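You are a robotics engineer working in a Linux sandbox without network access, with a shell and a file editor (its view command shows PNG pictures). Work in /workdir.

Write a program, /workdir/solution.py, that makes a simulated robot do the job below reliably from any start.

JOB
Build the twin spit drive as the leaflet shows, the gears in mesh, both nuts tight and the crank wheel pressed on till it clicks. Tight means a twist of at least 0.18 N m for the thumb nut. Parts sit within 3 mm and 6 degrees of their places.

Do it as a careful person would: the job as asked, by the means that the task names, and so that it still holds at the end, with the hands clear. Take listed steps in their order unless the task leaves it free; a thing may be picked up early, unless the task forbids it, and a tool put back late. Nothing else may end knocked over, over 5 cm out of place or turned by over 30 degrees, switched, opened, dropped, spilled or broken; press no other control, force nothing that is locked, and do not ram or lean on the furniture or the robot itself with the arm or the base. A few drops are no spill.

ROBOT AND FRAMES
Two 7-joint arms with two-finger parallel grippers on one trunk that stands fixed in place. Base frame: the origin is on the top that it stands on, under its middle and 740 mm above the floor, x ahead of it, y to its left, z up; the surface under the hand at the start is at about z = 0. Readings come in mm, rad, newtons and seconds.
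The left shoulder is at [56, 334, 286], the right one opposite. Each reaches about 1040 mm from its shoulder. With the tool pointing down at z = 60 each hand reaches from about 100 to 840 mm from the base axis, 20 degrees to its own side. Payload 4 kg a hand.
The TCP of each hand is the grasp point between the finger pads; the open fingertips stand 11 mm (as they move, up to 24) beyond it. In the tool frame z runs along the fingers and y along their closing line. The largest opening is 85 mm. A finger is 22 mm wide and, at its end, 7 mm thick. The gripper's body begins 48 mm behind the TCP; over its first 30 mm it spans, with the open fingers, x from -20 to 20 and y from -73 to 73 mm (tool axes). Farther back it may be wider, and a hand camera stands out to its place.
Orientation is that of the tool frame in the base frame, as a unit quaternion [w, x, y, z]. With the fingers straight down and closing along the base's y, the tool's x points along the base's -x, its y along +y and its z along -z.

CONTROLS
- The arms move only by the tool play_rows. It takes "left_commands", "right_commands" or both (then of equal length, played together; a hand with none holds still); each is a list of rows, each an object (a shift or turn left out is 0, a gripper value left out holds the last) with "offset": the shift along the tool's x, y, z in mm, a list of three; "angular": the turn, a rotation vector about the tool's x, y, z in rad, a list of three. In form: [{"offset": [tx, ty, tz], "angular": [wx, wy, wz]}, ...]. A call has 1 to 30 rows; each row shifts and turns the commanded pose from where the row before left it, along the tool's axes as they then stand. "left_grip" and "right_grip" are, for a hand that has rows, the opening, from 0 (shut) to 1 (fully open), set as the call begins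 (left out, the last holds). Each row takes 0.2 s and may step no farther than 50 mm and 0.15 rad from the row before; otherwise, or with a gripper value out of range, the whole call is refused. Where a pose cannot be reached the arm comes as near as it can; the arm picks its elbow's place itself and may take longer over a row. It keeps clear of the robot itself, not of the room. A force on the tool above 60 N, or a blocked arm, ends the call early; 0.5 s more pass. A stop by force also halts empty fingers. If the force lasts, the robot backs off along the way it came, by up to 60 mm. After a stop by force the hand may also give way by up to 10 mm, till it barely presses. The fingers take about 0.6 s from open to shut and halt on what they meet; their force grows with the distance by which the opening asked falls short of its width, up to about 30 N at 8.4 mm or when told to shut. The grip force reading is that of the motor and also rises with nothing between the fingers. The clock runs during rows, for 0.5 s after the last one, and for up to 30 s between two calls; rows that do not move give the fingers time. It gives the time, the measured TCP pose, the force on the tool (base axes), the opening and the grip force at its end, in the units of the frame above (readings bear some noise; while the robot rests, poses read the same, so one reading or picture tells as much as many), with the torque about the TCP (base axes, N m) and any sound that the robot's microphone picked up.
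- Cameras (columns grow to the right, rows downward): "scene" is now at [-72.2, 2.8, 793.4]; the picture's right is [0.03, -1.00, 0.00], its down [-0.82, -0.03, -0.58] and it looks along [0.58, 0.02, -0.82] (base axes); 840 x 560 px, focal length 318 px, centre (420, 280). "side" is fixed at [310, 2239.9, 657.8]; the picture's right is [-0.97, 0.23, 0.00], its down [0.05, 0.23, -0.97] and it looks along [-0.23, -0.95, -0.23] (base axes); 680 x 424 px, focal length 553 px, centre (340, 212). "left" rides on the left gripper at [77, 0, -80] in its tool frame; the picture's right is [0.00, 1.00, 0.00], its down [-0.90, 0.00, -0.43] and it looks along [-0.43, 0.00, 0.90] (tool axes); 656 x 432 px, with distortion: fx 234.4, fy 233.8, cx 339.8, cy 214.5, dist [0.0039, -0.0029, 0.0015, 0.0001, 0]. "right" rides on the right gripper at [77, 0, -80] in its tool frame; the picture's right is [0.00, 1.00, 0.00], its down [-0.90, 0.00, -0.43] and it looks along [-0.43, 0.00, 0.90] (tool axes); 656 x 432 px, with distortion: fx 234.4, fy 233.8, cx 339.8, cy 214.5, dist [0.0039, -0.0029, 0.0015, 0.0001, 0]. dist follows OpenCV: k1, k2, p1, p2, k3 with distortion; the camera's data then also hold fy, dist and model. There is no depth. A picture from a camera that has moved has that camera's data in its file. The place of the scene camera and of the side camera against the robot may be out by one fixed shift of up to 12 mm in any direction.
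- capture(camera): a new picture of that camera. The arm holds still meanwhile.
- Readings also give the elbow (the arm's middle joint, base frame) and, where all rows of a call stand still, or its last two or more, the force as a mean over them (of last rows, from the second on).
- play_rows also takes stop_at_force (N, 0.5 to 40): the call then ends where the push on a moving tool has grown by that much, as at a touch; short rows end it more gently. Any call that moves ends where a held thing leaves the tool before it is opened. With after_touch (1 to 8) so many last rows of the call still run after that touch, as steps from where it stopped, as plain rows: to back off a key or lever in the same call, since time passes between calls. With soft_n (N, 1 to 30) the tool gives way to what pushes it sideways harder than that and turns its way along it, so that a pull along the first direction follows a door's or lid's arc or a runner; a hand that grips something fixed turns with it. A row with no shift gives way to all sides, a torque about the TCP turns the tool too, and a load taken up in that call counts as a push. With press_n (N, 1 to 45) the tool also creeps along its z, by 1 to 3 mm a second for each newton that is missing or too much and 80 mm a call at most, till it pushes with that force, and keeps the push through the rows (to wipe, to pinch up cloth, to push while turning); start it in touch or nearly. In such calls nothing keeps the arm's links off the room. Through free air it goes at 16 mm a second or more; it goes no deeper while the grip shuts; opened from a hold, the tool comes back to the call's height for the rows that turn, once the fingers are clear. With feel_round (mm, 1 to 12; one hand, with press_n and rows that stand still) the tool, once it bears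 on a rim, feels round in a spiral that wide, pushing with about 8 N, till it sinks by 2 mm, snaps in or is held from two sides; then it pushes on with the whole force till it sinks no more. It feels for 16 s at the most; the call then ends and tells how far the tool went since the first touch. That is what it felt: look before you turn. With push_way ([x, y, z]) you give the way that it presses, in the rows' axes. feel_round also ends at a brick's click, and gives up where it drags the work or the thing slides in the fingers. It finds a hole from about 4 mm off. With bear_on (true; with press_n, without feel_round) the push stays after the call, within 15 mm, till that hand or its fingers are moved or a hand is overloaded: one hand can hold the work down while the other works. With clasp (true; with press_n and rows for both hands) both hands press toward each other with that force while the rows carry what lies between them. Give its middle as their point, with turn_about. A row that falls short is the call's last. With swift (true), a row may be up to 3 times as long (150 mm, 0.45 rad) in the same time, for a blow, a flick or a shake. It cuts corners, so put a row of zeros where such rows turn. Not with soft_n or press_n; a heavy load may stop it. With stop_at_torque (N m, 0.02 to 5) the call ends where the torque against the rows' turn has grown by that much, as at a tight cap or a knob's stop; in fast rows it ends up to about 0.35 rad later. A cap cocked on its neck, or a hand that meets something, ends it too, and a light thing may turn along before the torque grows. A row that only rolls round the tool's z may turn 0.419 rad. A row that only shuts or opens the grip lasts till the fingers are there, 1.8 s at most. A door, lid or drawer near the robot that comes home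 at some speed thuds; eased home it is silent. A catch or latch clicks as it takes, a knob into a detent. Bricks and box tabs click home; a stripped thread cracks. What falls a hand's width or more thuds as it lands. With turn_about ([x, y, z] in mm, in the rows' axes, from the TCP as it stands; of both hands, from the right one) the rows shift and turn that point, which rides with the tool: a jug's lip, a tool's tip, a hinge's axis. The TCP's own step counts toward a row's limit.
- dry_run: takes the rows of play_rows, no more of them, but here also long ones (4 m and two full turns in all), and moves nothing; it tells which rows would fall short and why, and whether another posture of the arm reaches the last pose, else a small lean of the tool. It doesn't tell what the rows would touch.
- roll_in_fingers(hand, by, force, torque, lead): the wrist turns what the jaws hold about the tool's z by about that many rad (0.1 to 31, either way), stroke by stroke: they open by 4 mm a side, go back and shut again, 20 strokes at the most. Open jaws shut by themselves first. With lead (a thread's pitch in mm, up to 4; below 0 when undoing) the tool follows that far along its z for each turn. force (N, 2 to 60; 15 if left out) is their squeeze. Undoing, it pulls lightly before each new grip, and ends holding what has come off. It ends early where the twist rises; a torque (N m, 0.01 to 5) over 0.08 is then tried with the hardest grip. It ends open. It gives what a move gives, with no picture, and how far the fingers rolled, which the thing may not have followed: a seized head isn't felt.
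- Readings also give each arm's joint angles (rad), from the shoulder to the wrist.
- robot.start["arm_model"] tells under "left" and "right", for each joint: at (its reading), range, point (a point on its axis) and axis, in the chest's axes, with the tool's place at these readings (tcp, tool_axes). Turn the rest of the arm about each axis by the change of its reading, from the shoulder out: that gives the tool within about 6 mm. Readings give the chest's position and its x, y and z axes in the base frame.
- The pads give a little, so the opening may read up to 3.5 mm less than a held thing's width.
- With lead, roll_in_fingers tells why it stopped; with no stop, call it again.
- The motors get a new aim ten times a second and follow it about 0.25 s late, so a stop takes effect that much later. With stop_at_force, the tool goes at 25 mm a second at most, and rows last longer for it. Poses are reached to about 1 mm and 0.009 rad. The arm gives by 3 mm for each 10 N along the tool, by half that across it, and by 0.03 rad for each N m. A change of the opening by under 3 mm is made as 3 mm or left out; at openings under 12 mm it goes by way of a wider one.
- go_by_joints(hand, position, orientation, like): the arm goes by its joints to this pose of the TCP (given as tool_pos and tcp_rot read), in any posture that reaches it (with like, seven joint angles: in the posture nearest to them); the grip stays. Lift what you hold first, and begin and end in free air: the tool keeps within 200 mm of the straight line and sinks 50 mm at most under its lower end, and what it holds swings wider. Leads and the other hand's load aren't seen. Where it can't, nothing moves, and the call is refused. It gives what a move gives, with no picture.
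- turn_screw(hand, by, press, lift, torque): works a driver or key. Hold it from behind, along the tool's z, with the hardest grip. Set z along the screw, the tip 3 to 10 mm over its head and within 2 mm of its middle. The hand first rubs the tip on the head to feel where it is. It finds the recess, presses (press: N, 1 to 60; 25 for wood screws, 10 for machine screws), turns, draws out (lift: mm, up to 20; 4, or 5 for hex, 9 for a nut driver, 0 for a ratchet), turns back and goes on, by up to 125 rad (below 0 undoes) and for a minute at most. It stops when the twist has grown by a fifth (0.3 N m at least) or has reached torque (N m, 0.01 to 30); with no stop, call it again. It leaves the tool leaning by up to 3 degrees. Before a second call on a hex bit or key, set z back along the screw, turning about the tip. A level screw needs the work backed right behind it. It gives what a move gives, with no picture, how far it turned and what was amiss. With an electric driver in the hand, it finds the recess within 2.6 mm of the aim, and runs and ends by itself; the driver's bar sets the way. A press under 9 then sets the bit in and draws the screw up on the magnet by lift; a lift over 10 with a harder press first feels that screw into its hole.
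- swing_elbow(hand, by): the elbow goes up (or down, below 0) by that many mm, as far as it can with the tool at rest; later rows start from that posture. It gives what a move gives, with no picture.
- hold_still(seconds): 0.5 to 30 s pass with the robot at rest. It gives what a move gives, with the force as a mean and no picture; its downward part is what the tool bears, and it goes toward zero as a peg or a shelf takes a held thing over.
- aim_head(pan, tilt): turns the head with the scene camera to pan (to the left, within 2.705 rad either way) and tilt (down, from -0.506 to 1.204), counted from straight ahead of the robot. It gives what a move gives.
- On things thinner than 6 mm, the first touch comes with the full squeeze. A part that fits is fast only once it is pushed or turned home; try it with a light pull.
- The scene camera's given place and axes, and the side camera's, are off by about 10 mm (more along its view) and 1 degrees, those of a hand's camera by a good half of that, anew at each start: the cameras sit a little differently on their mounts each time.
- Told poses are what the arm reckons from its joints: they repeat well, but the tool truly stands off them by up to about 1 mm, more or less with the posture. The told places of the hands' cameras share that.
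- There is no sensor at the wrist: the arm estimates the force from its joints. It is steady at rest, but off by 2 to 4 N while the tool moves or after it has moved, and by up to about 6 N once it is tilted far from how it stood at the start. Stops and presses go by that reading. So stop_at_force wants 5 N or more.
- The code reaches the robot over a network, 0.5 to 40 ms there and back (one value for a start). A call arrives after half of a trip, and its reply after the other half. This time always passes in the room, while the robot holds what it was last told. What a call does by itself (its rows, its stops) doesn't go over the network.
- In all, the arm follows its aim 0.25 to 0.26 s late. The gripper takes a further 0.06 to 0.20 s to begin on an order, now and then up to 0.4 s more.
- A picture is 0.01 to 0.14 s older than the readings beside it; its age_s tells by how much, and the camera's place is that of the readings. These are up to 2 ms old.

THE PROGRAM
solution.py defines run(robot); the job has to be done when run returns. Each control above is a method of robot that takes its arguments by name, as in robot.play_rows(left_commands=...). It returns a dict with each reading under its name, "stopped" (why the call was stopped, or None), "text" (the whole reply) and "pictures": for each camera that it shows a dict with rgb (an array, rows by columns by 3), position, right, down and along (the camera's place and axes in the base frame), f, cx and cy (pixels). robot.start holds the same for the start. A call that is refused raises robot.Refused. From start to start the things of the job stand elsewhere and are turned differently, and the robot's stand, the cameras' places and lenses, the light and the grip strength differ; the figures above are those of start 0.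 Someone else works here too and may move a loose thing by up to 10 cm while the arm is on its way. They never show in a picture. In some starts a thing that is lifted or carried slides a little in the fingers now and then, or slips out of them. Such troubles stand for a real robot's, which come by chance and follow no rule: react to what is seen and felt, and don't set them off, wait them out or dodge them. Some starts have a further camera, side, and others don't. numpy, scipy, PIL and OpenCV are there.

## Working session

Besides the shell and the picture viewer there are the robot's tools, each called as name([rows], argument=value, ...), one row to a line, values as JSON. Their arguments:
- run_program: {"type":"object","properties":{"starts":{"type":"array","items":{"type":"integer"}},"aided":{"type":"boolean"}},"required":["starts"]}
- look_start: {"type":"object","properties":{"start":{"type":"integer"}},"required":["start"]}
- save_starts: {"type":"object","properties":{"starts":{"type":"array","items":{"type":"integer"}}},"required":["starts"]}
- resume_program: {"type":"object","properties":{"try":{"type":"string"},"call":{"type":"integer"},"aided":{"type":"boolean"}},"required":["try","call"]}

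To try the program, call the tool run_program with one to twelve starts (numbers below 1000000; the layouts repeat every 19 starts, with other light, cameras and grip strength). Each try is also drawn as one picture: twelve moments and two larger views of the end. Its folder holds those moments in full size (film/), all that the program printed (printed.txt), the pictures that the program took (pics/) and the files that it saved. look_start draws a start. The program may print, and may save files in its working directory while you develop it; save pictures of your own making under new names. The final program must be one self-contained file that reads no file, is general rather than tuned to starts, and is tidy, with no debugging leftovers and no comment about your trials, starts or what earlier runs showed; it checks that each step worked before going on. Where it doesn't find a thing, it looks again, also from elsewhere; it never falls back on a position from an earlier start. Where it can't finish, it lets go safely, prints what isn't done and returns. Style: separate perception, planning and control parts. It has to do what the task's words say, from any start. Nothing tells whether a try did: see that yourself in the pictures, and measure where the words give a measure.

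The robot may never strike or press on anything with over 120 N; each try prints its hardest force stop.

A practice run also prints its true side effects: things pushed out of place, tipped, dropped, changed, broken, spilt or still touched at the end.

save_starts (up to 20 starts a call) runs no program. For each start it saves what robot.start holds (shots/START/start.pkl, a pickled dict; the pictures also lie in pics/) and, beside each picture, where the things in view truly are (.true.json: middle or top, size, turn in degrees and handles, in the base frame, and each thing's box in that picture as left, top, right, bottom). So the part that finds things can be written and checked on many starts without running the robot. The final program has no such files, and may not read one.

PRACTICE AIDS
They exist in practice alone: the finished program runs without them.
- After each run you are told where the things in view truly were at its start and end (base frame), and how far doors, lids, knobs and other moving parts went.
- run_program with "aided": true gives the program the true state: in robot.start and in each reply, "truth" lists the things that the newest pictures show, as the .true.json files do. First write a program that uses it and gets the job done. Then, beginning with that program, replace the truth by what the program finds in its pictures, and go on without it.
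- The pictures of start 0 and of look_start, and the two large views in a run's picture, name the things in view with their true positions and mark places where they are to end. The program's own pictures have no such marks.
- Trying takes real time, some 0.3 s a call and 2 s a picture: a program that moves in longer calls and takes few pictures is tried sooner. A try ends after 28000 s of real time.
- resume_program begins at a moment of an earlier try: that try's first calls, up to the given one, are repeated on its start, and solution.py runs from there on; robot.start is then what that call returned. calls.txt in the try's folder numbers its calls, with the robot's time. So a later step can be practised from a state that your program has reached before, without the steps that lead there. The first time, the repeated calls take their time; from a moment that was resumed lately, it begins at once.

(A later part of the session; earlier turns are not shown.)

```bash
cd /workdir && cat src/00_head.py src/10_geometry.py src/20_camera.py
```

```text
"""Builds the twin spit drive: gears, sleeves, bridge, thumb nuts and crank wheel, in the leaflet's order.

The file has five parts: geometry, perception, planning, control and the job itself.
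Lengths are in mm, angles in rad, forces in N; places are in the robot's base frame.
"""
import copy
import functools
import itertools
from dataclasses import dataclass, field

import cv2
import numpy as np
from scipy.sparse.csgraph import dijkstra
from scipy.spatial.distance import cdist
from scipy.spatial.transform import Rotation

HANDS = ("left", "right")
X, Y, Z = np.eye(3)


# ======================================================================================
# Geometry
# ======================================================================================

def unit(v):
    v = np.asarray(v, float)
    return v / np.maximum(norm(v), 1e-12)[..., None]


def norm(v):
    return np.sqrt(np.einsum("...i,...i", v, v))


def wrap(angle, period=2 * np.pi):
    """The angle nearest to zero that equals the given one up to whole periods."""
    return (angle + period / 2) % period - period / 2


def turn(vector):
    """Rotation matrix of a rotation vector."""
    return Rotation.from_rotvec(np.array(vector, float)).as_matrix()


def turn_vector(matrix):
    return Rotation.from_matrix(matrix).as_rotvec()


def turn_onto(a, b):
    """The smallest rotation that takes direction a to direction b."""
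    a, b = unit(a), unit(b)
    axis = np.cross(a, b)
    if norm(axis) < 1e-9:
        return np.eye(3) if a @ b > 0 else turn(np.pi * unit(np.cross(a, [0.6, 0.8, 0.01])))
    return turn(unit(axis) * np.arctan2(norm(axis), a @ b))


def heading(angle):
    return np.stack([np.cos(angle), np.sin(angle), np.zeros_like(angle, float)], -1)


def azimuth(v):
    return np.arctan2(v[..., 1], v[..., 0])


class Pose:
    """A rigid frame: its origin p and its axes as the columns of R."""

    def __init__(self, p=(0.0, 0.0, 0.0), R=None):
        self.p = np.array(p, float)
        self.R = np.eye(3) if R is None else np.array(R, float)

    def __matmul__(self, other):
        return Pose(self(other.p), self.R @ other.R)

    def __call__(self, points):
        return np.asarray(points, float) @ self.R.T + self.p

    def local(self, points):
        return (np.asarray(points, float) - self.p) @ self.R

    def inverse(self):
        return Pose(-self.p @ self.R, self.R.T)

    def shifted(self, by):
        return Pose(self.p + by, self.R)

    def raised(self, by):
        return self.shifted(Z * by)

    def at_height(self, z):
        return self.raised(z - self.p[2])

    def nudged(self, step):
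        """Shifted by step[:3] and turned by step[3:], both along its own axes."""
        return self @ Pose(step[:3], turn(step[3:6]))

    def spun(self, angle):
        return Pose(self.p, self.R @ turn(Z * angle))

    def towards(self, other, share):
        return Pose(self.p + share * (other.p - self.p), self.R @ turn(share * turn_vector(self.R.T @ other.R)))

    def gap(self, other):
        """Distance and angle to another frame."""
        return norm(other.p - self.p), norm(turn_vector(self.R.T @ other.R))

    @property
    def axis(self):
        return self.R[:, 2]

    @property
    def tilt(self):
        return float(np.arccos(np.clip(self.R[2, 2], -1, 1)))

    @property
    def yaw(self):
        return float(azimuth(self.R[:, 0]))


def pointing_down(yaw, pitch=0.0):
    """Tool axes for fingers that point down. The camera sits opposite to the yaw's direction;
    a positive pitch leans the hand away from the camera, which lifts the camera."""
    return turn(Z * yaw) @ turn(Y * pitch) @ np.diag([-1.0, 1.0, -1.0])


# ======================================================================================
# Perception: cameras and the fitting of shapes to edges
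# ======================================================================================

CAMERA_MOUNT = Pose([77, 0, -80], turn(Y * -0.4451) @ turn(Z * np.pi / 2))


def fingertip(opening):
    """How far the fingertips stand beyond the TCP: they swing on links as they close."""
    return 57.15 * np.sqrt(1 - (opening / 114.3 - 0.103) ** 2) - 32.85


def finger_boxes(opening):
    """Pads, finger links and knuckles as boxes (low corner, high corner) in the tool frame."""
    half, tip = opening / 2, fingertip(opening)
    one = [((-11, half, tip - 38), (11, half + 7.5, tip)),
           ((-8, half + 7, tip - 38), (8, half + 10, tip - 17)),
           ((-14, half + 2, tip - 70), (14, half + 22, tip - 36)),
           ((-20, max(0.0, half - 18), -60), (20, half + 33, tip - 52))]
    return one + [((lo[0], -hi[1], lo[2]), (hi[0], -lo[1], hi[2])) for lo, hi in one]


def box_corners(low, high):
    return np.array(np.meshgrid(*zip(low, high)), float).reshape(3, -1).T


class Lens:
    """How a camera truly sits against its told place, and how it renders the table's wood."""

    def __init__(self):
        self.error = np.zeros(6)
        self.calibrated = False
        self.woods = []

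    def learn_wood(self, rgb):
        r, g, b = np.moveaxis(rgb[::4, ::4].astype(float) + 1, 2, 0)
        warm = (r > 150) & (g / r > 0.72) & (g / r < 0.97) & (b / g > 0.55) & (b / g < 0.82)
        if warm.any():
            self.woods.append(rgb[::4, ::4][warm & (g >= np.percentile(g[warm], 40))])

    @property
    def wood(self):
        return np.median(np.concatenate(self.woods + [[[225, 195, 145]]]), 0).astype(np.float32)


class View:
    """One picture with its camera's data. A hand's picture knows the opening of its fingers."""

    def __init__(self, picture, lens, opening=None):
        self.rgb = np.ascontiguousarray(picture["rgb"])
        self.told = Pose(picture["position"], np.column_stack([picture[k] for k in ("right", "down", "along")]))
        self.focal = np.array([picture["f"], picture.get("fy", picture["f"])])
        self.middle = np.array([picture["cx"], picture["cy"]])
        self.dist = np.array(picture.get("dist", np.zeros(5)), float)
        self.lens, self.opening = lens, opening
        self._cache = {}
        if len(lens.woods) < 5:
            lens.learn_wood(self.rgb)

    def _kept(self, key, make):
        if key not in self._cache:
            self._cache[key] = make()
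        return self._cache[key]

    @property
    def pose(self):
        return self._kept(("pose", self.lens.error.tobytes()), lambda: self.told.nudged(self.lens.error))

    @property
    def tool(self):
        return self.told @ CAMERA_MOUNT.inverse()

    def project(self, points, pose=None):
        seen = (pose or self.pose).local(points)
        depth = np.maximum(seen[..., 2], 1.0)
        x, y = np.clip(seen[..., 0] / depth, -3, 3), np.clip(seen[..., 1] / depth, -3, 3)
        k1, k2, p1, p2, k3 = self.dist
        r2 = np.minimum(x * x + y * y, 3.2)
        gain = 1 + r2 * (k1 + r2 * (k2 + r2 * k3))
        bent = [x * gain + 2 * p1 * x * y + p2 * (r2 + 2 * x * x), y * gain + p1 * (r2 + 2 * y * y) + 2 * p2 * x * y]
        return np.where(seen[..., 2:] > 1, np.stack(bent, -1) * self.focal + self.middle, -1e3)

    def scale(self, point):
        """Pixels for a millimetre at that point."""
        return self.focal[0] / max(self.pose.local(point)[2], 1.0)

    @property
    def clear(self):
        """1 for each pixel that the hand's own fingers do not cover."""
        return self._kept(("clear", self.lens.calibrated, self.lens.error.tobytes()), self._find_clear)

    def _find_clear(self):
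        covered = np.zeros(self.rgb.shape[:2], np.uint8)
        if self.opening is not None:
            for box in finger_boxes(self.opening) + [((-24, -45, -60), (24, 45, -44))]:
                corners = np.round(self.project(self.tool(box_corners(*box)))).astype(np.int32)
                cv2.fillConvexPoly(covered, cv2.convexHull(corners), 1)
        covered[[0, -1]] = covered[:, [0, -1]] = 1
        width = 5 if self.lens.calibrated else 25
        return 1 - cv2.dilate(covered, np.ones((width, width), np.uint8))

    def shows(self, points):
        return sample(self.clear, self.project(points), cv2.INTER_NEAREST) > 0

    @property
    def slopes(self):
        """Colour gradients along the rows and the columns, raised where the picture is dark."""
        return self._kept("slopes", self._find_slopes)

    def _find_slopes(self):
        smooth = cv2.GaussianBlur(self.rgb.astype(np.float32), (0, 0), 0.7)
        gain = 10 / np.sqrt(cv2.GaussianBlur(smooth.max(2), (0, 0), 6) + 12)[..., None]
        return [cv2.Scharr(smooth, cv2.CV_32F, *order) / 32 * gain for order in ((1, 0), (0, 1))]

    @property
    def colours(self):
        """For each named colour, how well each pixel suits it, from 0 to 1."""
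        return self._kept("colours", lambda: name_colours(self.rgb, self.lens.wood))

    def without_fingers(self):
        """The same view with the fingers treated as part of the scene."""
        twin = copy.copy(self)
        twin.opening, twin._cache = None, {"slopes": self.slopes}
        return twin

    def would_show(self, tool, points):
        """Which points this hand's camera would see with the tool elsewhere."""
        return self.shows(self.tool(tool.local(points)))

    def tinted(self, colour):
        """The same view with nothing in it but the patches of one colour."""
        twin = copy.copy(self)
        twin.rgb = cv2.GaussianBlur(np.dstack([self.colours[colour] * 120] * 3), (0, 0), 1.0)
        twin._cache = {}
        return twin


def ramp(value, zero, one):
    return np.clip((value - zero) / (one - zero), 0, 1)


def name_colours(rgb, wood):
    """Colours are judged against the table's wood, which takes out the light and the camera's cast."""
    smooth = cv2.GaussianBlur(rgb.astype(np.float32), (0, 0), 0.8)
    logs = np.log((smooth + 6) / (wood + 6))
    glare = ramp(smooth[..., 1], wood[1], 250)
    red = (logs[..., 0] - logs[..., 1]) * (1 - glare)
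    blue = logs[..., 2] - logs[..., 1] - 0.08 * glare
    light = np.exp(logs.max(2))
    lit = ramp(light, 0.1, 0.2)
    grey = ramp(blue - 0.3 * red, 0.06, 0.13) * ramp(blue - red, 0.85, 0.65) * ramp(np.abs(red + 0.03), 0.27, 0.18)
    return {
        "blue": ramp(blue, 0.3, 0.42) * ramp(red, -0.2, -0.32) * ramp(light, 0.2, 0.4),
        "green": ramp(red, -0.16, -0.26) * ramp(blue + 0.35 * red, 0.18, 0.08) * ramp(blue, -0.5, -0.3) * lit,
        "red": ramp(red, 0.3, 0.45) * ramp(blue + 0.4 * red, -0.1, 0.1) * lit,
        "yellow": ramp(blue + ramp(light, 0.7, 0.25) * 0.45, -0.25, -0.5) * ramp(red, 0.42, 0.3) * lit,
        "white": grey * ramp(light, 0.45, 0.7),
        "black": np.maximum(ramp(light, 0.36, 0.2), grey * ramp(light, 0.9, 0.7)),
        "wood": (ramp(np.abs(red), 0.2, 0.12) * ramp(blue - 0.3 * red, 0.13, 0.06) * ramp(blue, -0.55, -0.35)
                 * ramp(light, 0.3, 0.5))}


def sample(image, pixels, how=cv2.INTER_LINEAR):
    """The image's values at these pixels, zero outside it."""
    flat = np.asarray(pixels, np.float32).reshape(-1, 2)
    padded = np.concatenate([flat, np.zeros((-len(flat) % 256 or 256, 2), np.float32)]).reshape(-1, 256, 2)
    values = cv2.remap(image, padded, None, how).reshape(-1, *image.shape[2:])[:len(flat)]
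    return values.reshape(pixels.shape[:-1] + image.shape[2:])
```

```bash
cd /workdir && cat src/21_fit.py src/22_things.py
```

```text
class Prism:
    """A star-shaped outline drawn up from one height to another, or a hole of that shape."""

    def __init__(self, outline, low, high, centre=(0, 0), hole=False, ends="low high", fine=False, square=False):
        """ends: which rims show as edges. fine: its side lines don't. square: the outline is a rectangle."""
        self.outline = np.array(outline, float)
        self.low, self.high, self.centre = low, high, np.array(centre, float)
        self.hole, self.ends, self.fine, self.square = hole, ends, fine, square
        self.tangents = unit(np.roll(self.outline, -1, 0) - np.roll(self.outline, 1, 0))
        self.normals = self.tangents[:, ::-1] * [1, -1]
        self.angles, self.radii = azimuth(self.outline), norm(self.outline)

    @classmethod
    def round(cls, radius, low, high, lobes=0, depth=0.0, **more):
        angles = np.linspace(0, 2 * np.pi, 4 * lobes or int(np.clip(radius * 4, 20, 80)), endpoint=False)
        radii = radius - depth * (1 - np.cos(lobes * angles)) / 2
        return cls(heading(angles)[:, :2] * radii[:, None], low, high, **more)

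    @classmethod
    def block(cls, length, width, low, high, spacing=5, **more):
        corners = np.array([[1, -1], [1, 1], [-1, 1], [-1, -1], [1, -1]]) * [length / 2, width / 2]
        sides = [np.linspace(a, b, int(norm(b - a) / spacing) + 1, endpoint=False) for a, b in zip(corners, corners[1:])]
        return cls(np.concatenate(sides), low, high, square=True, **more)

    def distance(self, points):
        """Signed distance from the box or the cylinder round the prism."""
        flat = points[..., :2] - self.centre
        wide = np.abs(flat) - self.outline.max(0) if self.square else norm(flat)[..., None] - self.radii.max()
        beyond = np.concatenate([wide, np.abs(points[..., 2:] - (self.low + self.high) / 2) - (self.high - self.low) / 2], -1)
        return norm(np.maximum(beyond, 0)) + np.minimum(beyond.max(-1), 0)

    def holds(self, points, slack=0.0):
        inside = self.distance(points) < slack
        if not self.square:
            flat = points[inside][:, :2] - self.centre
            inside[inside] = norm(flat) < np.interp(azimuth(flat), self.angles, self.radii, period=2 * np.pi) + slack
        return inside

    def corners(self):
        flat = self.outline + self.centre
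        return np.concatenate([np.column_stack([flat, np.full(len(flat), z)]) for z in (self.low, self.high)])

    def edges(self, eye):
        """Points and directions of the rims and side lines that face an eye."""
        flat = self.outline + self.centre
        facing = ((eye[:2] - flat) * self.normals).sum(1) > 0
        points, tangents = [np.zeros((0, 3))], [np.zeros((0, 3))]
        for end, z, open_to_eye in (("low", self.low, eye[2] < self.low), ("high", self.high, eye[2] > self.high)):
            keep = (facing & (not self.hole)) | open_to_eye
            if end in self.ends:
                points.append(np.column_stack([flat[keep], np.full(keep.sum(), z)]))
                tangents.append(np.column_stack([self.tangents[keep], np.zeros(keep.sum())]))
        if not self.hole and not self.fine:
            heights = np.arange(self.low + 1.5, self.high - 1, 1.5)
            for i in np.flatnonzero(facing != np.roll(facing, 1)):
                points.append(np.column_stack([np.tile((flat[i] + flat[i - 1]) / 2, (len(heights), 1)), heights]))
                tangents.append(np.tile(Z, (len(heights), 1)))
        return np.concatenate(points), np.concatenate(tangents)


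class Shape:
    """A thing made of prisms, in its own frame with z up from its foot."""

    def __init__(self, *prisms):
        self.prisms = prisms
        self.solids, self.holes = [p for p in prisms if not p.hole], [p for p in prisms if p.hole]
        self.corners = np.concatenate([p.corners() for p in self.solids])

    def distance(self, points):
        return np.min([p.distance(points) for p in self.solids], 0)

    def holds(self, points, slack=0.0):
        inside = np.any([p.holds(points, slack) for p in self.solids], 0)
        for hole in self.holes:
            inside &= ~hole.holds(points, -slack)
        return inside

    def edges(self, eye):
        points, tangents = (np.concatenate(a) for a in zip(*(p.edges(eye) for p in self.prisms)))
        sight = points[:, None] + unit(eye - points)[:, None] * np.geomspace(1.5, 70, 18)[:, None]
        free = ~self.holds(sight, -0.3).any(1)
        return points[free], tangents[free]


class Wires:
    """Straight edges that are always in view."""

    def __init__(self, segments):
        lines = [np.linspace(a, b, int(norm(b - a)) + 1) for a, b in np.array(segments, float)]
        self.points = np.concatenate(lines)
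        self.tangents = np.concatenate([np.tile(unit(line[1] - line[0]), (len(line), 1)) for line in lines])

    def edges(self, _eye):
        return self.points, self.tangents


@dataclass
class Matches:
    """Points of a shape, with the edges that one view shows near them."""
    view: View
    points: np.ndarray
    pixels: np.ndarray
    normals: np.ndarray
    weights: np.ndarray

    def misses(self, pose, camera=None):
        return ((self.view.project(pose(self.points), camera) - self.pixels) * self.normals).sum(1)


def match_edges(view, shape, pose, reach, hidden=None):
    """Searches across each visible edge of the shape, up to reach pixels, for an edge in the picture."""
    points, tangents = shape.edges(pose.local(view.pose.p))
    keep = view.shows(pose(points))
    if hidden is not None:
        keep &= ~hidden(pose(points), view.pose.p)
    points, tangents = points[keep], tangents[keep]
    pixels = view.project(pose(points))
    along = unit(view.project(pose(points + 0.2 * tangents)) - pixels)
    normals = along[:, ::-1] * [1, -1]
    steps = np.arange(-reach - 0.5, reach + 0.6, 0.5)
    line = pixels[:, None] + steps[:, None] * normals[:, None]
    dx, dy = (sample(slope, line, cv2.INTER_CUBIC) for slope in view.slopes)
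    across, lengthwise = (norm(dx * d[:, :1, None] + dy * d[:, 1:, None]) for d in (normals, along))
    strength = np.maximum(across - lengthwise, 0)[:, 1:-1]
    peak = (across[:, 1:-1] >= across[:, 2:]) & (across[:, 1:-1] > across[:, :-2])
    best = np.argmax(peak * np.sqrt(strength) * np.exp(-(steps[1:-1] / reach) ** 2), 1)
    rows = np.arange(len(points))
    before, at, after = (across[rows, best + k] for k in range(3))
    offset = steps[best + 1] + 0.25 * (before - after) / np.minimum(before - 2 * at + after, -1e-6)
    strength = (peak * strength)[rows, best]
    weights = strength ** 2 / (strength ** 2 + 4.0 ** 2)
    return Matches(view, points, pixels + np.clip(offset, -reach, reach)[:, None] * normals, normals, weights)


def descend(residuals, start, weights, tolerance, prior, rounds=3):
    """Robust Gauss-Newton steps; prior gives residuals that are never discounted. Also gives the covariance."""
    x = np.array(start, float)
    for _ in range(rounds):
        r, p = residuals(x), prior(x)
        tries = x + 1e-4 * np.eye(len(x))
        J = np.column_stack([residuals(t) - r for t in tries]) / 1e-4
        K = np.column_stack([prior(t) - p for t in tries]) / 1e-4
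        w = weights / (1 + (r / tolerance) ** 2) ** 2
        H = J.T @ (J * w[:, None]) + K.T @ K + 1e-6 * np.eye(len(x))
        x -= np.linalg.solve(H, J.T @ (w * r) + K.T @ p)
    return x, np.linalg.inv(H)


def agreement(matches, pose, tolerance=1.0):
    """The share of a shape's visible edges that the pictures bear out."""
    values = [m.weights * np.exp(-(m.misses(pose) / tolerance) ** 2) for m in matches]
    return float(np.concatenate(values).sum() / max(sum(map(len, values)), 25))


def fit_shape(views, shape, pose, give, reaches=(5, 3, 2, 2), hidden=None):
    """Moves a shape onto its edges in the views. give: how far it may shift and turn along its own axes.
    Returns the pose and its agreement."""
    give, step = np.array(give, float), np.zeros(6)
    free = np.eye(6)[give > 0]
    for reach in reaches:
        matches = [match_edges(v, shape, pose.nudged(step), reach, hidden) for v in views]

        def misses(x):
            moved = pose.nudged(x @ free)
            return np.concatenate([m.misses(moved) for m in matches])

        x, _ = descend(misses, free @ step, np.concatenate([m.weights for m in matches]), 0.6 * reach,
                       lambda x: x / give[give > 0], rounds=2)
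        step = x @ free
    return pose.nudged(step), agreement(matches, pose.nudged(step))


# ======================================================================================
# Perception: the things of the job
# ======================================================================================

PLATE_TOP, PIN_TOP, STUD_TOP, BOARD_TOP = 15.0, 36.6, 60.0, 10.0
DRIVE_PIN = (0.0, -4.0)
SPIT_PINS = ((78.6, -4.0), (-78.6, -4.0))
IDLER_PINS = ((39.3, 20.0), (-39.3, 20.0))
STUDS = ((124.0, -4.0), (-124.0, -4.0))


def toothed_disc(count, root, tip):
    flank = np.column_stack([np.linspace(root + 0.6, tip - 0.3, 4), [2.2, 2.15, 1.7, 0.7]])
    gap = root * heading(2 * np.pi / count * np.array([0.4, 0.6]))[:, :2]
    tooth = np.concatenate([flank * [1, -1], [[tip, 0]], flank[::-1], gap])
    outline = [tooth @ turn(Z * 2 * np.pi * k / count)[:2, :2].T for k in range(count)]
    return Prism(np.concatenate(outline), 0.5, 9.3, fine=True)


def bore(radius, height, centre=(0, 0)):
    return Prism.round(radius, 0, height, centre=centre, hole=True)


def post(radius, low, high, centre):
    """A small upright of which only the top shows clearly."""
    return Prism.round(radius, low, high, centre=centre, ends="high", fine=True)


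def unseen(prism):
    prism.ends, prism.fine = "", True
    return prism


@dataclass(eq=False)
class Kind:
    """A kind of thing: its shape, its look, and how the fingers take it."""
    name: str
    shape: Shape
    colours: dict = field(default_factory=dict)     # what each colour within its outline counts for
    count: int = 1
    period: float = 0.0                             # the turn after which it looks the same; 0 if it is round
    width: float = 0.0                              # across the place where it is gripped
    grip_top: float = 0.0                           # where that place ends
    grip_levels: tuple = ()                         # how far down the fingertips may reach on it, best first
    reversible: bool = False                        # whether it is the same upside down

    @property
    def height(self):
        return self.shape.corners[:, 2].max()

    @property
    def radius(self):
        return norm(self.shape.corners[:, :2]).max()

    @property
    def flip(self):
        return Pose(Z * self.height, turn(X * np.pi))

    @property
    def body(self):
        """The middle of its widest piece."""
        return Z * (self.shape.solids[0].low + self.shape.solids[0].high) / 2


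PLATE_OUTLINE = Shape(Prism.block(289.0, 103.6, 6.0, 13.2, fine=True))
PLATE = Kind("plate", Shape(
    *PLATE_OUTLINE.prisms, unseen(Prism.block(285, 99.6, 0, PLATE_TOP - 0.5)),
    post(9.0, 13, 14.8, DRIVE_PIN),
    *[post(2.35, 13, PIN_TOP, pin) for pin in (DRIVE_PIN, *SPIT_PINS, *IDLER_PINS)],
    *[unseen(Prism.round(4.0, 13, PIN_TOP - 4, centre=pin)) for pin in (DRIVE_PIN, *SPIT_PINS, *IDLER_PINS)],
    *[post(3.0, 13, STUD_TOP, stud) for stud in STUDS],
    *[unseen(Prism.round(4.0, 13, STUD_TOP - 1.5, centre=stud)) for stud in STUDS],
    *[post(3.2, 13, 15.0, (x, y)) for x in (-134.3, 134.3) for y in (-42, 42)]))
GEAR_BOARD = Kind("gear board", Shape(
    Prism.block(262, 190, 0, 8.8, fine=True, ends="high"), unseen(Prism.block(259, 187, 0, BOARD_TOP)),
    *[post(2.6, 8, 18, peg) for peg in ((-45.5, 49), (45.5, 49), (-92, -50), (0, -50), (92, -50))]))
BRIDGE_BOARD = Kind("bridge board", Shape(
    Prism.block(270, 190, 0, 8.8, fine=True, ends="high"), unseen(Prism.block(267, 187, 0, BOARD_TOP)),
    *[post(2.6, 8, 18, peg) for peg in ((-87.3, -5), (-33.3, -5), (-87.3, -56.7), (-33.3, -56.7), (45, -34.3))],
    *[Prism.block(10, 56, 8, 20, spacing=3, centre=(x, 58), fine=True, ends="high") for x in (-101, 101)]))

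GOLD = {"yellow": 1, "wood": 0.4, "red": -1, "black": -0.3}
DARK = {"black": 1, "red": -1, "yellow": -0.6, "wood": -0.5, "white": -0.2}
PALE = {"white": 1, "red": -1, "yellow": -1, "wood": 0.3}
DRIVE_GEAR = Kind("drive gear", Shape(
    toothed_disc(16, 23.7, 30.6), Prism.round(11, 9.3, 36.2), Prism.round(5, 36.2, 46.5, ends=""),
    post(3.4, 46, 49.6, (0, 0))),
    {"red": 1, "yellow": -1, "white": -0.5, "black": -0.2}, 1, np.pi / 8, 22.0, 36, (13, 18, 23))
SPIT_GEAR = Kind("spit gear", Shape(
    toothed_disc(16, 23.7, 30.8), Prism.round(11, 9.3, 39.2), bore(4.25, 40.7)),
    PALE, 2, np.pi / 8, 22.0, 39, (13, 18, 23))
IDLER = Kind("idler gear", Shape(
    toothed_disc(10, 13.3, 20.3), Prism.round(8.6, 9.3, 22.7), bore(4.25, 24.2)),
    GOLD, 2, np.pi / 5, 17.2, 23, (11.8, 14))
SLEEVE = Kind("spacer sleeve", Shape(Prism.round(9, 0, 25.1), bore(5.3, 25.1)), DARK, 2, 0.0, 18.0, 25, (7, 11, 3), True)
BRIDGE = Kind("bearing bridge", Shape(
    Prism.block(276.6, 42.3, 0, 8, fine=True, ends="high"),
    *[bore(11.85, 8, (x, 0)) for x in (-78.6, 0, 78.6)], *[bore(4.67, 8, (x, 0)) for x in (-124, 124)]),
    PALE, 1, np.pi, 42.3, 8, (-4, -1.5), True)
NUT = Kind("thumb nut", Shape(Prism.round(13.8, 0, 14), bore(3.95, 14)), GOLD, 2, 0.0, 27.6, 14, (4, 2.5, 6), True)
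CRANK = Kind("crank wheel", Shape(
    Prism.round(26.1, 0, 12.8, lobes=14, depth=2.0, fine=True), bore(5.0, 12.8), Prism.round(5.7, 12.8, 32.5, centre=(15.7, 0))),
    DARK, 1, 2 * np.pi, 51.9, 13, (2.5, 4.5))
BOARD_PARTS = {GEAR_BOARD: (DRIVE_GEAR, SPIT_GEAR, IDLER), BRIDGE_BOARD: (BRIDGE, CRANK, NUT, SLEEVE)}

LEAFLET_SHEET = np.array([[-210, -96.5, 0], [210, -96.5, 0], [210, 56.5, 265], [-210, 56.5, 265]])


def pad_edges(opening, outline_only):
    """The edges of both finger pads that the hand's camera sees, in the tool frame."""
    edges = [((11, 6.95, -12), (11, 6.95, -4)), ((-10.35, 0, -34), (-10.35, 0, -6)),
             ((-6, 0, 0), (6, 0, 0)), ((10.5, 1.5, -2.1), (10.5, 6, -2.1))]
    if not outline_only:
        edges += [((11, 1.92, -35), (11, 1.92, -5)), ((11, 2, -37), (11, 6, -37)), ((-8, 0, -37.4), (8, 0, -37.4))]
    edges = np.array(edges) + [0, opening / 2, fingertip(opening)]
    return Wires(np.concatenate([edges, edges * [1, -1, 1]]))


@dataclass(eq=False)
class Thing:
    kind: Kind
    pose: Pose
    fitted: bool = False

    @property
    def centre(self):
        return self.pose(self.kind.body)

    @property
    def corners(self):
        return self.pose(self.kind.shape.corners)

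    def distance(self, points):
        return self.kind.shape.distance(self.pose.local(points))


def leaflet_distance(pose, points):
    """A lower bound of the distance from the leaflet and its stand."""
    x, y, z = np.moveaxis(pose.local(points), -1, 0)
    front = np.max([0.5 * z - 0.866 * (y + 96.5), z - 265, 0.989 * (y - 96.5) + 0.149 * z,
                    0.707 * (z + y - 321.5), 0.87 * (z - 265) - 0.5 * (y - 56.5)], 0)
    return np.where(front > 0, np.hypot(front, np.maximum(np.abs(x) - 210, 0)), np.maximum(front, np.abs(x) - 210))
```

```bash
cd /workdir && cat src/23_overview.py src/40_kinematics.py
```

```text
# ======================================================================================
# Perception: the lay of the table, and the hand cameras' true places
# ======================================================================================

class TopMap:
    """A grid on a level plane, onto which pictures are laid."""

    def __init__(self, low, high, cell, z):
        self.cell = cell
        xs, ys = (np.arange(a, b, cell) for a, b in zip(low, high))
        self.points = np.stack(np.meshgrid(xs, ys, [z], indexing="ij"), -1)[:, :, 0].astype(float)

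    def blend(self, views, paint):
        """The mean of paint(view) over the views, trusting the nearer ones more; 0 where none looks."""
        total, trust = np.zeros(self.points.shape[:2], np.float32), 1e-3
        for view in views:
            pixels = view.project(self.points)
            weight = sample(view.clear, pixels, cv2.INTER_NEAREST) * (400 / norm(self.points - view.pose.p)) ** 3
            total, trust = total + weight * sample(paint(view), pixels), trust + weight
        return (total / trust).astype(np.float32)

    def rectangles(self, inside, outside, size, count):
        """The best places of a rectangle by the mean of one map within it and of another just round it."""
        reach = int(np.hypot(*size) / 2 / self.cell) + 8
        offsets = np.stack(np.meshgrid(*[np.arange(-reach, reach + 1) * self.cell] * 2, indexing="ij"), -1)
        yaws, scores = np.radians(np.arange(0, 180, 4)), []
        for yaw in yaws:
            beyond = (np.abs(offsets @ turn(Z * yaw)[:2, :2]) - np.array(size) / 2).max(-1)
            parts = zip((inside, outside), (beyond < 0, (beyond > 0) & (beyond < 22)), (0.7, 0.3))
            scores.append(sum(cv2.filter2D(layer, -1, (share * mask / mask.sum()).astype(np.float32),
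                                           borderType=cv2.BORDER_CONSTANT) for layer, mask, share in parts))
        best, turned, found = np.max(scores, 0), np.argmax(scores, 0), []
        for _ in range(count):
            at = np.unravel_index(best.argmax(), best.shape)
            found.append((Pose(self.points[at] * [1, 1, 0], turn(Z * yaws[turned[at]])), float(best[at])))
            best[norm(self.points - self.points[at]) < 200] = -1
        return found


def table_map(z):
    return TopMap((-250, -850), (1150, 850), 5, z)


def spot_plate(views):
    """The rough place of the green plate, up to half a turn, or None."""
    grid = table_map(13)
    green, wood, white = (grid.blend(views, lambda v: v.colours[name]) for name in ("green", "wood", "white"))
    pose, score = grid.rectangles(green - wood, wood - green - white, (289, 104), 1)[0]
    return pose if score > 0.45 else None


def spot_boards(views):
    """The rough places of the blue boards, up to half a turn."""
    grid = table_map(9)
    blue, wood = (grid.blend(views, lambda v: v.colours[name]) for name in ("blue", "wood"))
    return [pose for pose, score in grid.rectangles(blue - wood, wood - blue, (266, 190), 2) if score > 0.3]


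def spot_leaflet(views, plate):
    """The leaflet's place by where paper shows and where it ends, or None."""
    across, up = (a.ravel() for a in np.meshgrid(np.linspace(-0.07, 1.07, 25), np.linspace(-0.12, 1.0, 15)))
    corner, right, _, top = LEAFLET_SHEET
    points = corner + across[:, None] * (right - corner) + up[:, None] * (top - corner)
    on_sheet = (across > 0) & (across < 1) & (up > 0)
    points[:, 2] = np.abs(points[:, 2]) * (up > 0)
    layers = []
    for view in views:
        c = view.colours
        paper = cv2.GaussianBlur(c["white"] - np.maximum(c["wood"], c["blue"]), (0, 0), 2) * view.clear
        layers.append((view, np.minimum(paper, 0.5 * np.abs(paper)).astype(np.float32)))

    def score(places):
        x, y, yaw = (a[:, None] for a in places.T)
        flat = np.stack([x + np.cos(yaw) * points[:, 0] - np.sin(yaw) * points[:, 1],
                         y + np.sin(yaw) * points[:, 0] + np.cos(yaw) * points[:, 1], 0 * x + points[:, 2]], -1)
        values = sum(sample(paper, view.project(flat)) * min(1, 600 / norm(view.pose.p - plate.p)) ** 2
                     for view, paper in layers)
        return values[:, on_sheet].sum(1) - 0.5 * values[:, ~on_sheet].sum(1)

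    bearing, far, skew = (a.ravel() for a in np.meshgrid(
        np.radians(np.arange(0, 360, 8)), np.arange(180, 480, 40), np.radians(np.arange(-60, 61, 12))))
    places = np.column_stack([(plate.p + far[:, None] * heading(bearing))[:, :2], bearing - np.pi / 2 + skew])
    steps = np.stack(np.meshgrid(*[[-1, 0, 1]] * 3), -1).reshape(-1, 3)
    for size in (20, 20, 10, 10, 5, 5, 2.5, 2.5):
        best = places[np.argsort(-score(places))[:4]]
        places = np.unique((best[:, None] + steps * [size, size, size / 200]).reshape(-1, 3), axis=0)
    scores = score(places)
    x, y, yaw = places[scores.argmax()]
    return Pose([x, y, 0], turn(Z * yaw)) if scores.max() > 0.2 * on_sheet.sum() else None


def better_half_turn(views, shape, pose, give, **more):
    return max((fit_shape(views, shape, pose.spun(a), give, **more) for a in (0, np.pi)), key=lambda fit: fit[1])


def calibrate(views, plate):
    """Finds how a hand's camera truly sits from its views of the bare plate and of its own open fingers.
    Returns the plate's pose and how well the views bear it out."""
    lens, spread = views[0].lens, np.array([30, 30, 0.2, 10, 10, 15, 0.02, 0.02, 0.02])
    lens.calibrated, lens.error = False, np.zeros(6)
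    bare = [v.without_fingers() for v in views]
    stages = [([v.tinted("green") for v in views], PLATE_OUTLINE, [v.tinted("black") for v in bare], (28, 18, 12, 7, 4)),
              (views, PLATE.shape, bare, (3, 2, 2, 2))]
    for plate_views, shape, pad_views, reaches in stages:
        if shape is PLATE.shape:
            lens.calibrated = True
            plate, _ = better_half_turn(views, shape, plate, [1, 1, 0, 0, 0, 0.01], reaches=(3, 2))
        for reach in reaches:
            matches = [match_edges(v, shape, plate, reach) for v in plate_views]
            pads = [match_edges(twin, pad_edges(v.opening, not lens.calibrated), v.tool, reach)
                    for v, twin in zip(views, pad_views)]

            def misses(x):
                moved = plate.shifted([x[0], x[1], 0]).spun(x[2])
                return np.concatenate([m.misses(moved, m.view.told.nudged(x[3:])) for m in matches]
                                      + [m.misses(m.view.tool, m.view.told.nudged(x[3:])) for m in pads])

            weights = np.concatenate([m.weights for m in matches + pads])
            x, _ = descend(misses, np.r_[0, 0, 0, lens.error], weights, 0.5 * reach, lambda x: x / spread)
            plate, lens.error = plate.shifted([x[0], x[1], 0]).spun(x[2]), x[3:]
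    return plate, min(agreement(matches, plate), agreement(pads[:1], views[0].tool))


# ======================================================================================
# Planning: the arms' postures, and the room that they need
# ======================================================================================

class ArmModel:
    """Forward and inverse kinematics of one arm, for many postures at once."""

    def __init__(self, model, chest):
        points = chest(np.array(model["point"] + [model["tcp"]]))
        axes = unit(np.array(model["axis"]) @ chest.R.T)
        tool = chest.R @ np.array(model["tool_axes"]).T
        for i, angle in enumerate(model["at"]):
            back = turn(-axes[i] * angle)
            points[i + 1:] = (points[i + 1:] - points[i]) @ back.T + points[i]
            axes[i + 1:] = axes[i + 1:] @ back.T
            tool = back @ tool
        self.points, self.axes, self.tool = points, axes, turn(turn_vector(tool))
        self.low, self.high = np.array(model["range"]).T
        self.signs = np.sign(axes[:, 1] + axes[:, 2])
        self.shoulder = np.array([*points[0, :2], points[1, 2]])
        self.upper, self.fore, self.hand = np.diff(points[[1, 3, 5, 7], 2])

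    def forward(self, q):
        """The joints' points with the TCP last, the joints' axes, and the tool's axes."""
        q = np.atleast_2d(q)
        R = np.broadcast_to(np.eye(3), (len(q), 3, 3))
        points, axes = [np.broadcast_to(self.points[0], (len(q), 3))], []
        for i in range(7):
            axes.append(R @ self.axes[i])
            R = R @ turn(q[:, i, None] * self.axes[i])
            points.append(points[-1] + R @ (self.points[i + 1] - self.points[i]))
        return np.stack(points, 1), np.stack(axes, 1), R @ self.tool

    def pose(self, q):
        points, _, R = self.forward(q)
        return Pose(points[0, 7], R[0])

    def settle(self, q, p, R, rounds=6):
        """The postures nearest to q that put the tool at p, R, and which of them do so within range."""
        q = np.array(q, float)
        for left in range(rounds, -1, -1):
            points, axes, tool = self.forward(q)
            error = np.concatenate([(p - points[:, 7]) / 300, turn_vector(R @ tool.transpose(0, 2, 1))], 1)
            if not left:
                return q, (norm(error) < 0.004) & (self.margin(q) > 0)
            J = np.concatenate([np.cross(axes, points[:, 7:] - points[:, :7]) / 300, axes], 2)
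            step = (J @ np.linalg.solve(J.transpose(0, 2, 1) @ J + 1e-4 * np.eye(6), error[..., None]))[..., 0]
            q += step / np.maximum(1, np.abs(step).max(1, keepdims=True) / 0.4)

    def margin(self, q):
        return np.minimum(q - self.low, self.high - q).min(-1)

    def postures(self, p, R, swivels):
        """All postures for the tool poses p, R with the elbow swung by the swivels from its highest place.
        Returns them with the number of the pose that each belongs to."""
        which = np.repeat(np.arange(len(p)), len(swivels))
        swivel = np.tile(swivels, len(p))[:, None]
        line = p[which] - self.hand * R[which][:, :, 2] - self.shoulder
        near = norm(line) < self.upper + self.fore - 2
        which, swivel, line = which[near], swivel[near], line[near]
        if not len(which):
            return np.zeros((0, 7)), which
        span, along = norm(line)[:, None], unit(line)
        foot = np.minimum((self.upper ** 2 - self.fore ** 2 + span ** 2) / (2 * span), self.upper - 0.1)
        side = unit(np.cross(Z, along))
        out = np.cos(swivel) * np.cross(along, side) + np.sin(swivel) * side
        elbow = foot * along + np.sqrt(self.upper ** 2 - foot ** 2) * out
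        upper, fore = unit(elbow), unit(line - elbow)
        hinge = unit(np.cross(upper, fore))
        bend = np.arccos(np.clip((upper * fore).sum(1), -1, 1))[:, None]
        shoulder = np.stack([np.cross(hinge, upper), hinge, upper], 2)
        wrist = np.stack([np.cross(hinge, fore), hinge, fore], 1) @ R[which] @ self.tool.T
        q = np.concatenate([np.concatenate([a, bend, b], 1)
                            for a in self._ball_angles(shoulder) for b in self._ball_angles(wrist)])
        q, which = wrap(q * self.signs), np.tile(which, 4)
        fit = self.margin(q) > -0.05
        if not fit.any():
            return np.zeros((0, 7)), which[fit]
        q, ok = self.settle(q[fit], p[which[fit]], R[which[fit]], 4)
        return q[ok], which[fit][ok]

    @staticmethod
    def _ball_angles(R):
        """Both sets of z-y-z angles of rotations."""
        first = np.arctan2(R[:, 1, 2], R[:, 0, 2])
        middle = np.arccos(np.clip(R[:, 2, 2], -1, 1))
        last = np.arctan2(R[:, 2, 1], -R[:, 2, 0])
        return np.stack([first, middle, last], 1), np.stack([first + np.pi, -middle, last + np.pi], 1)
```

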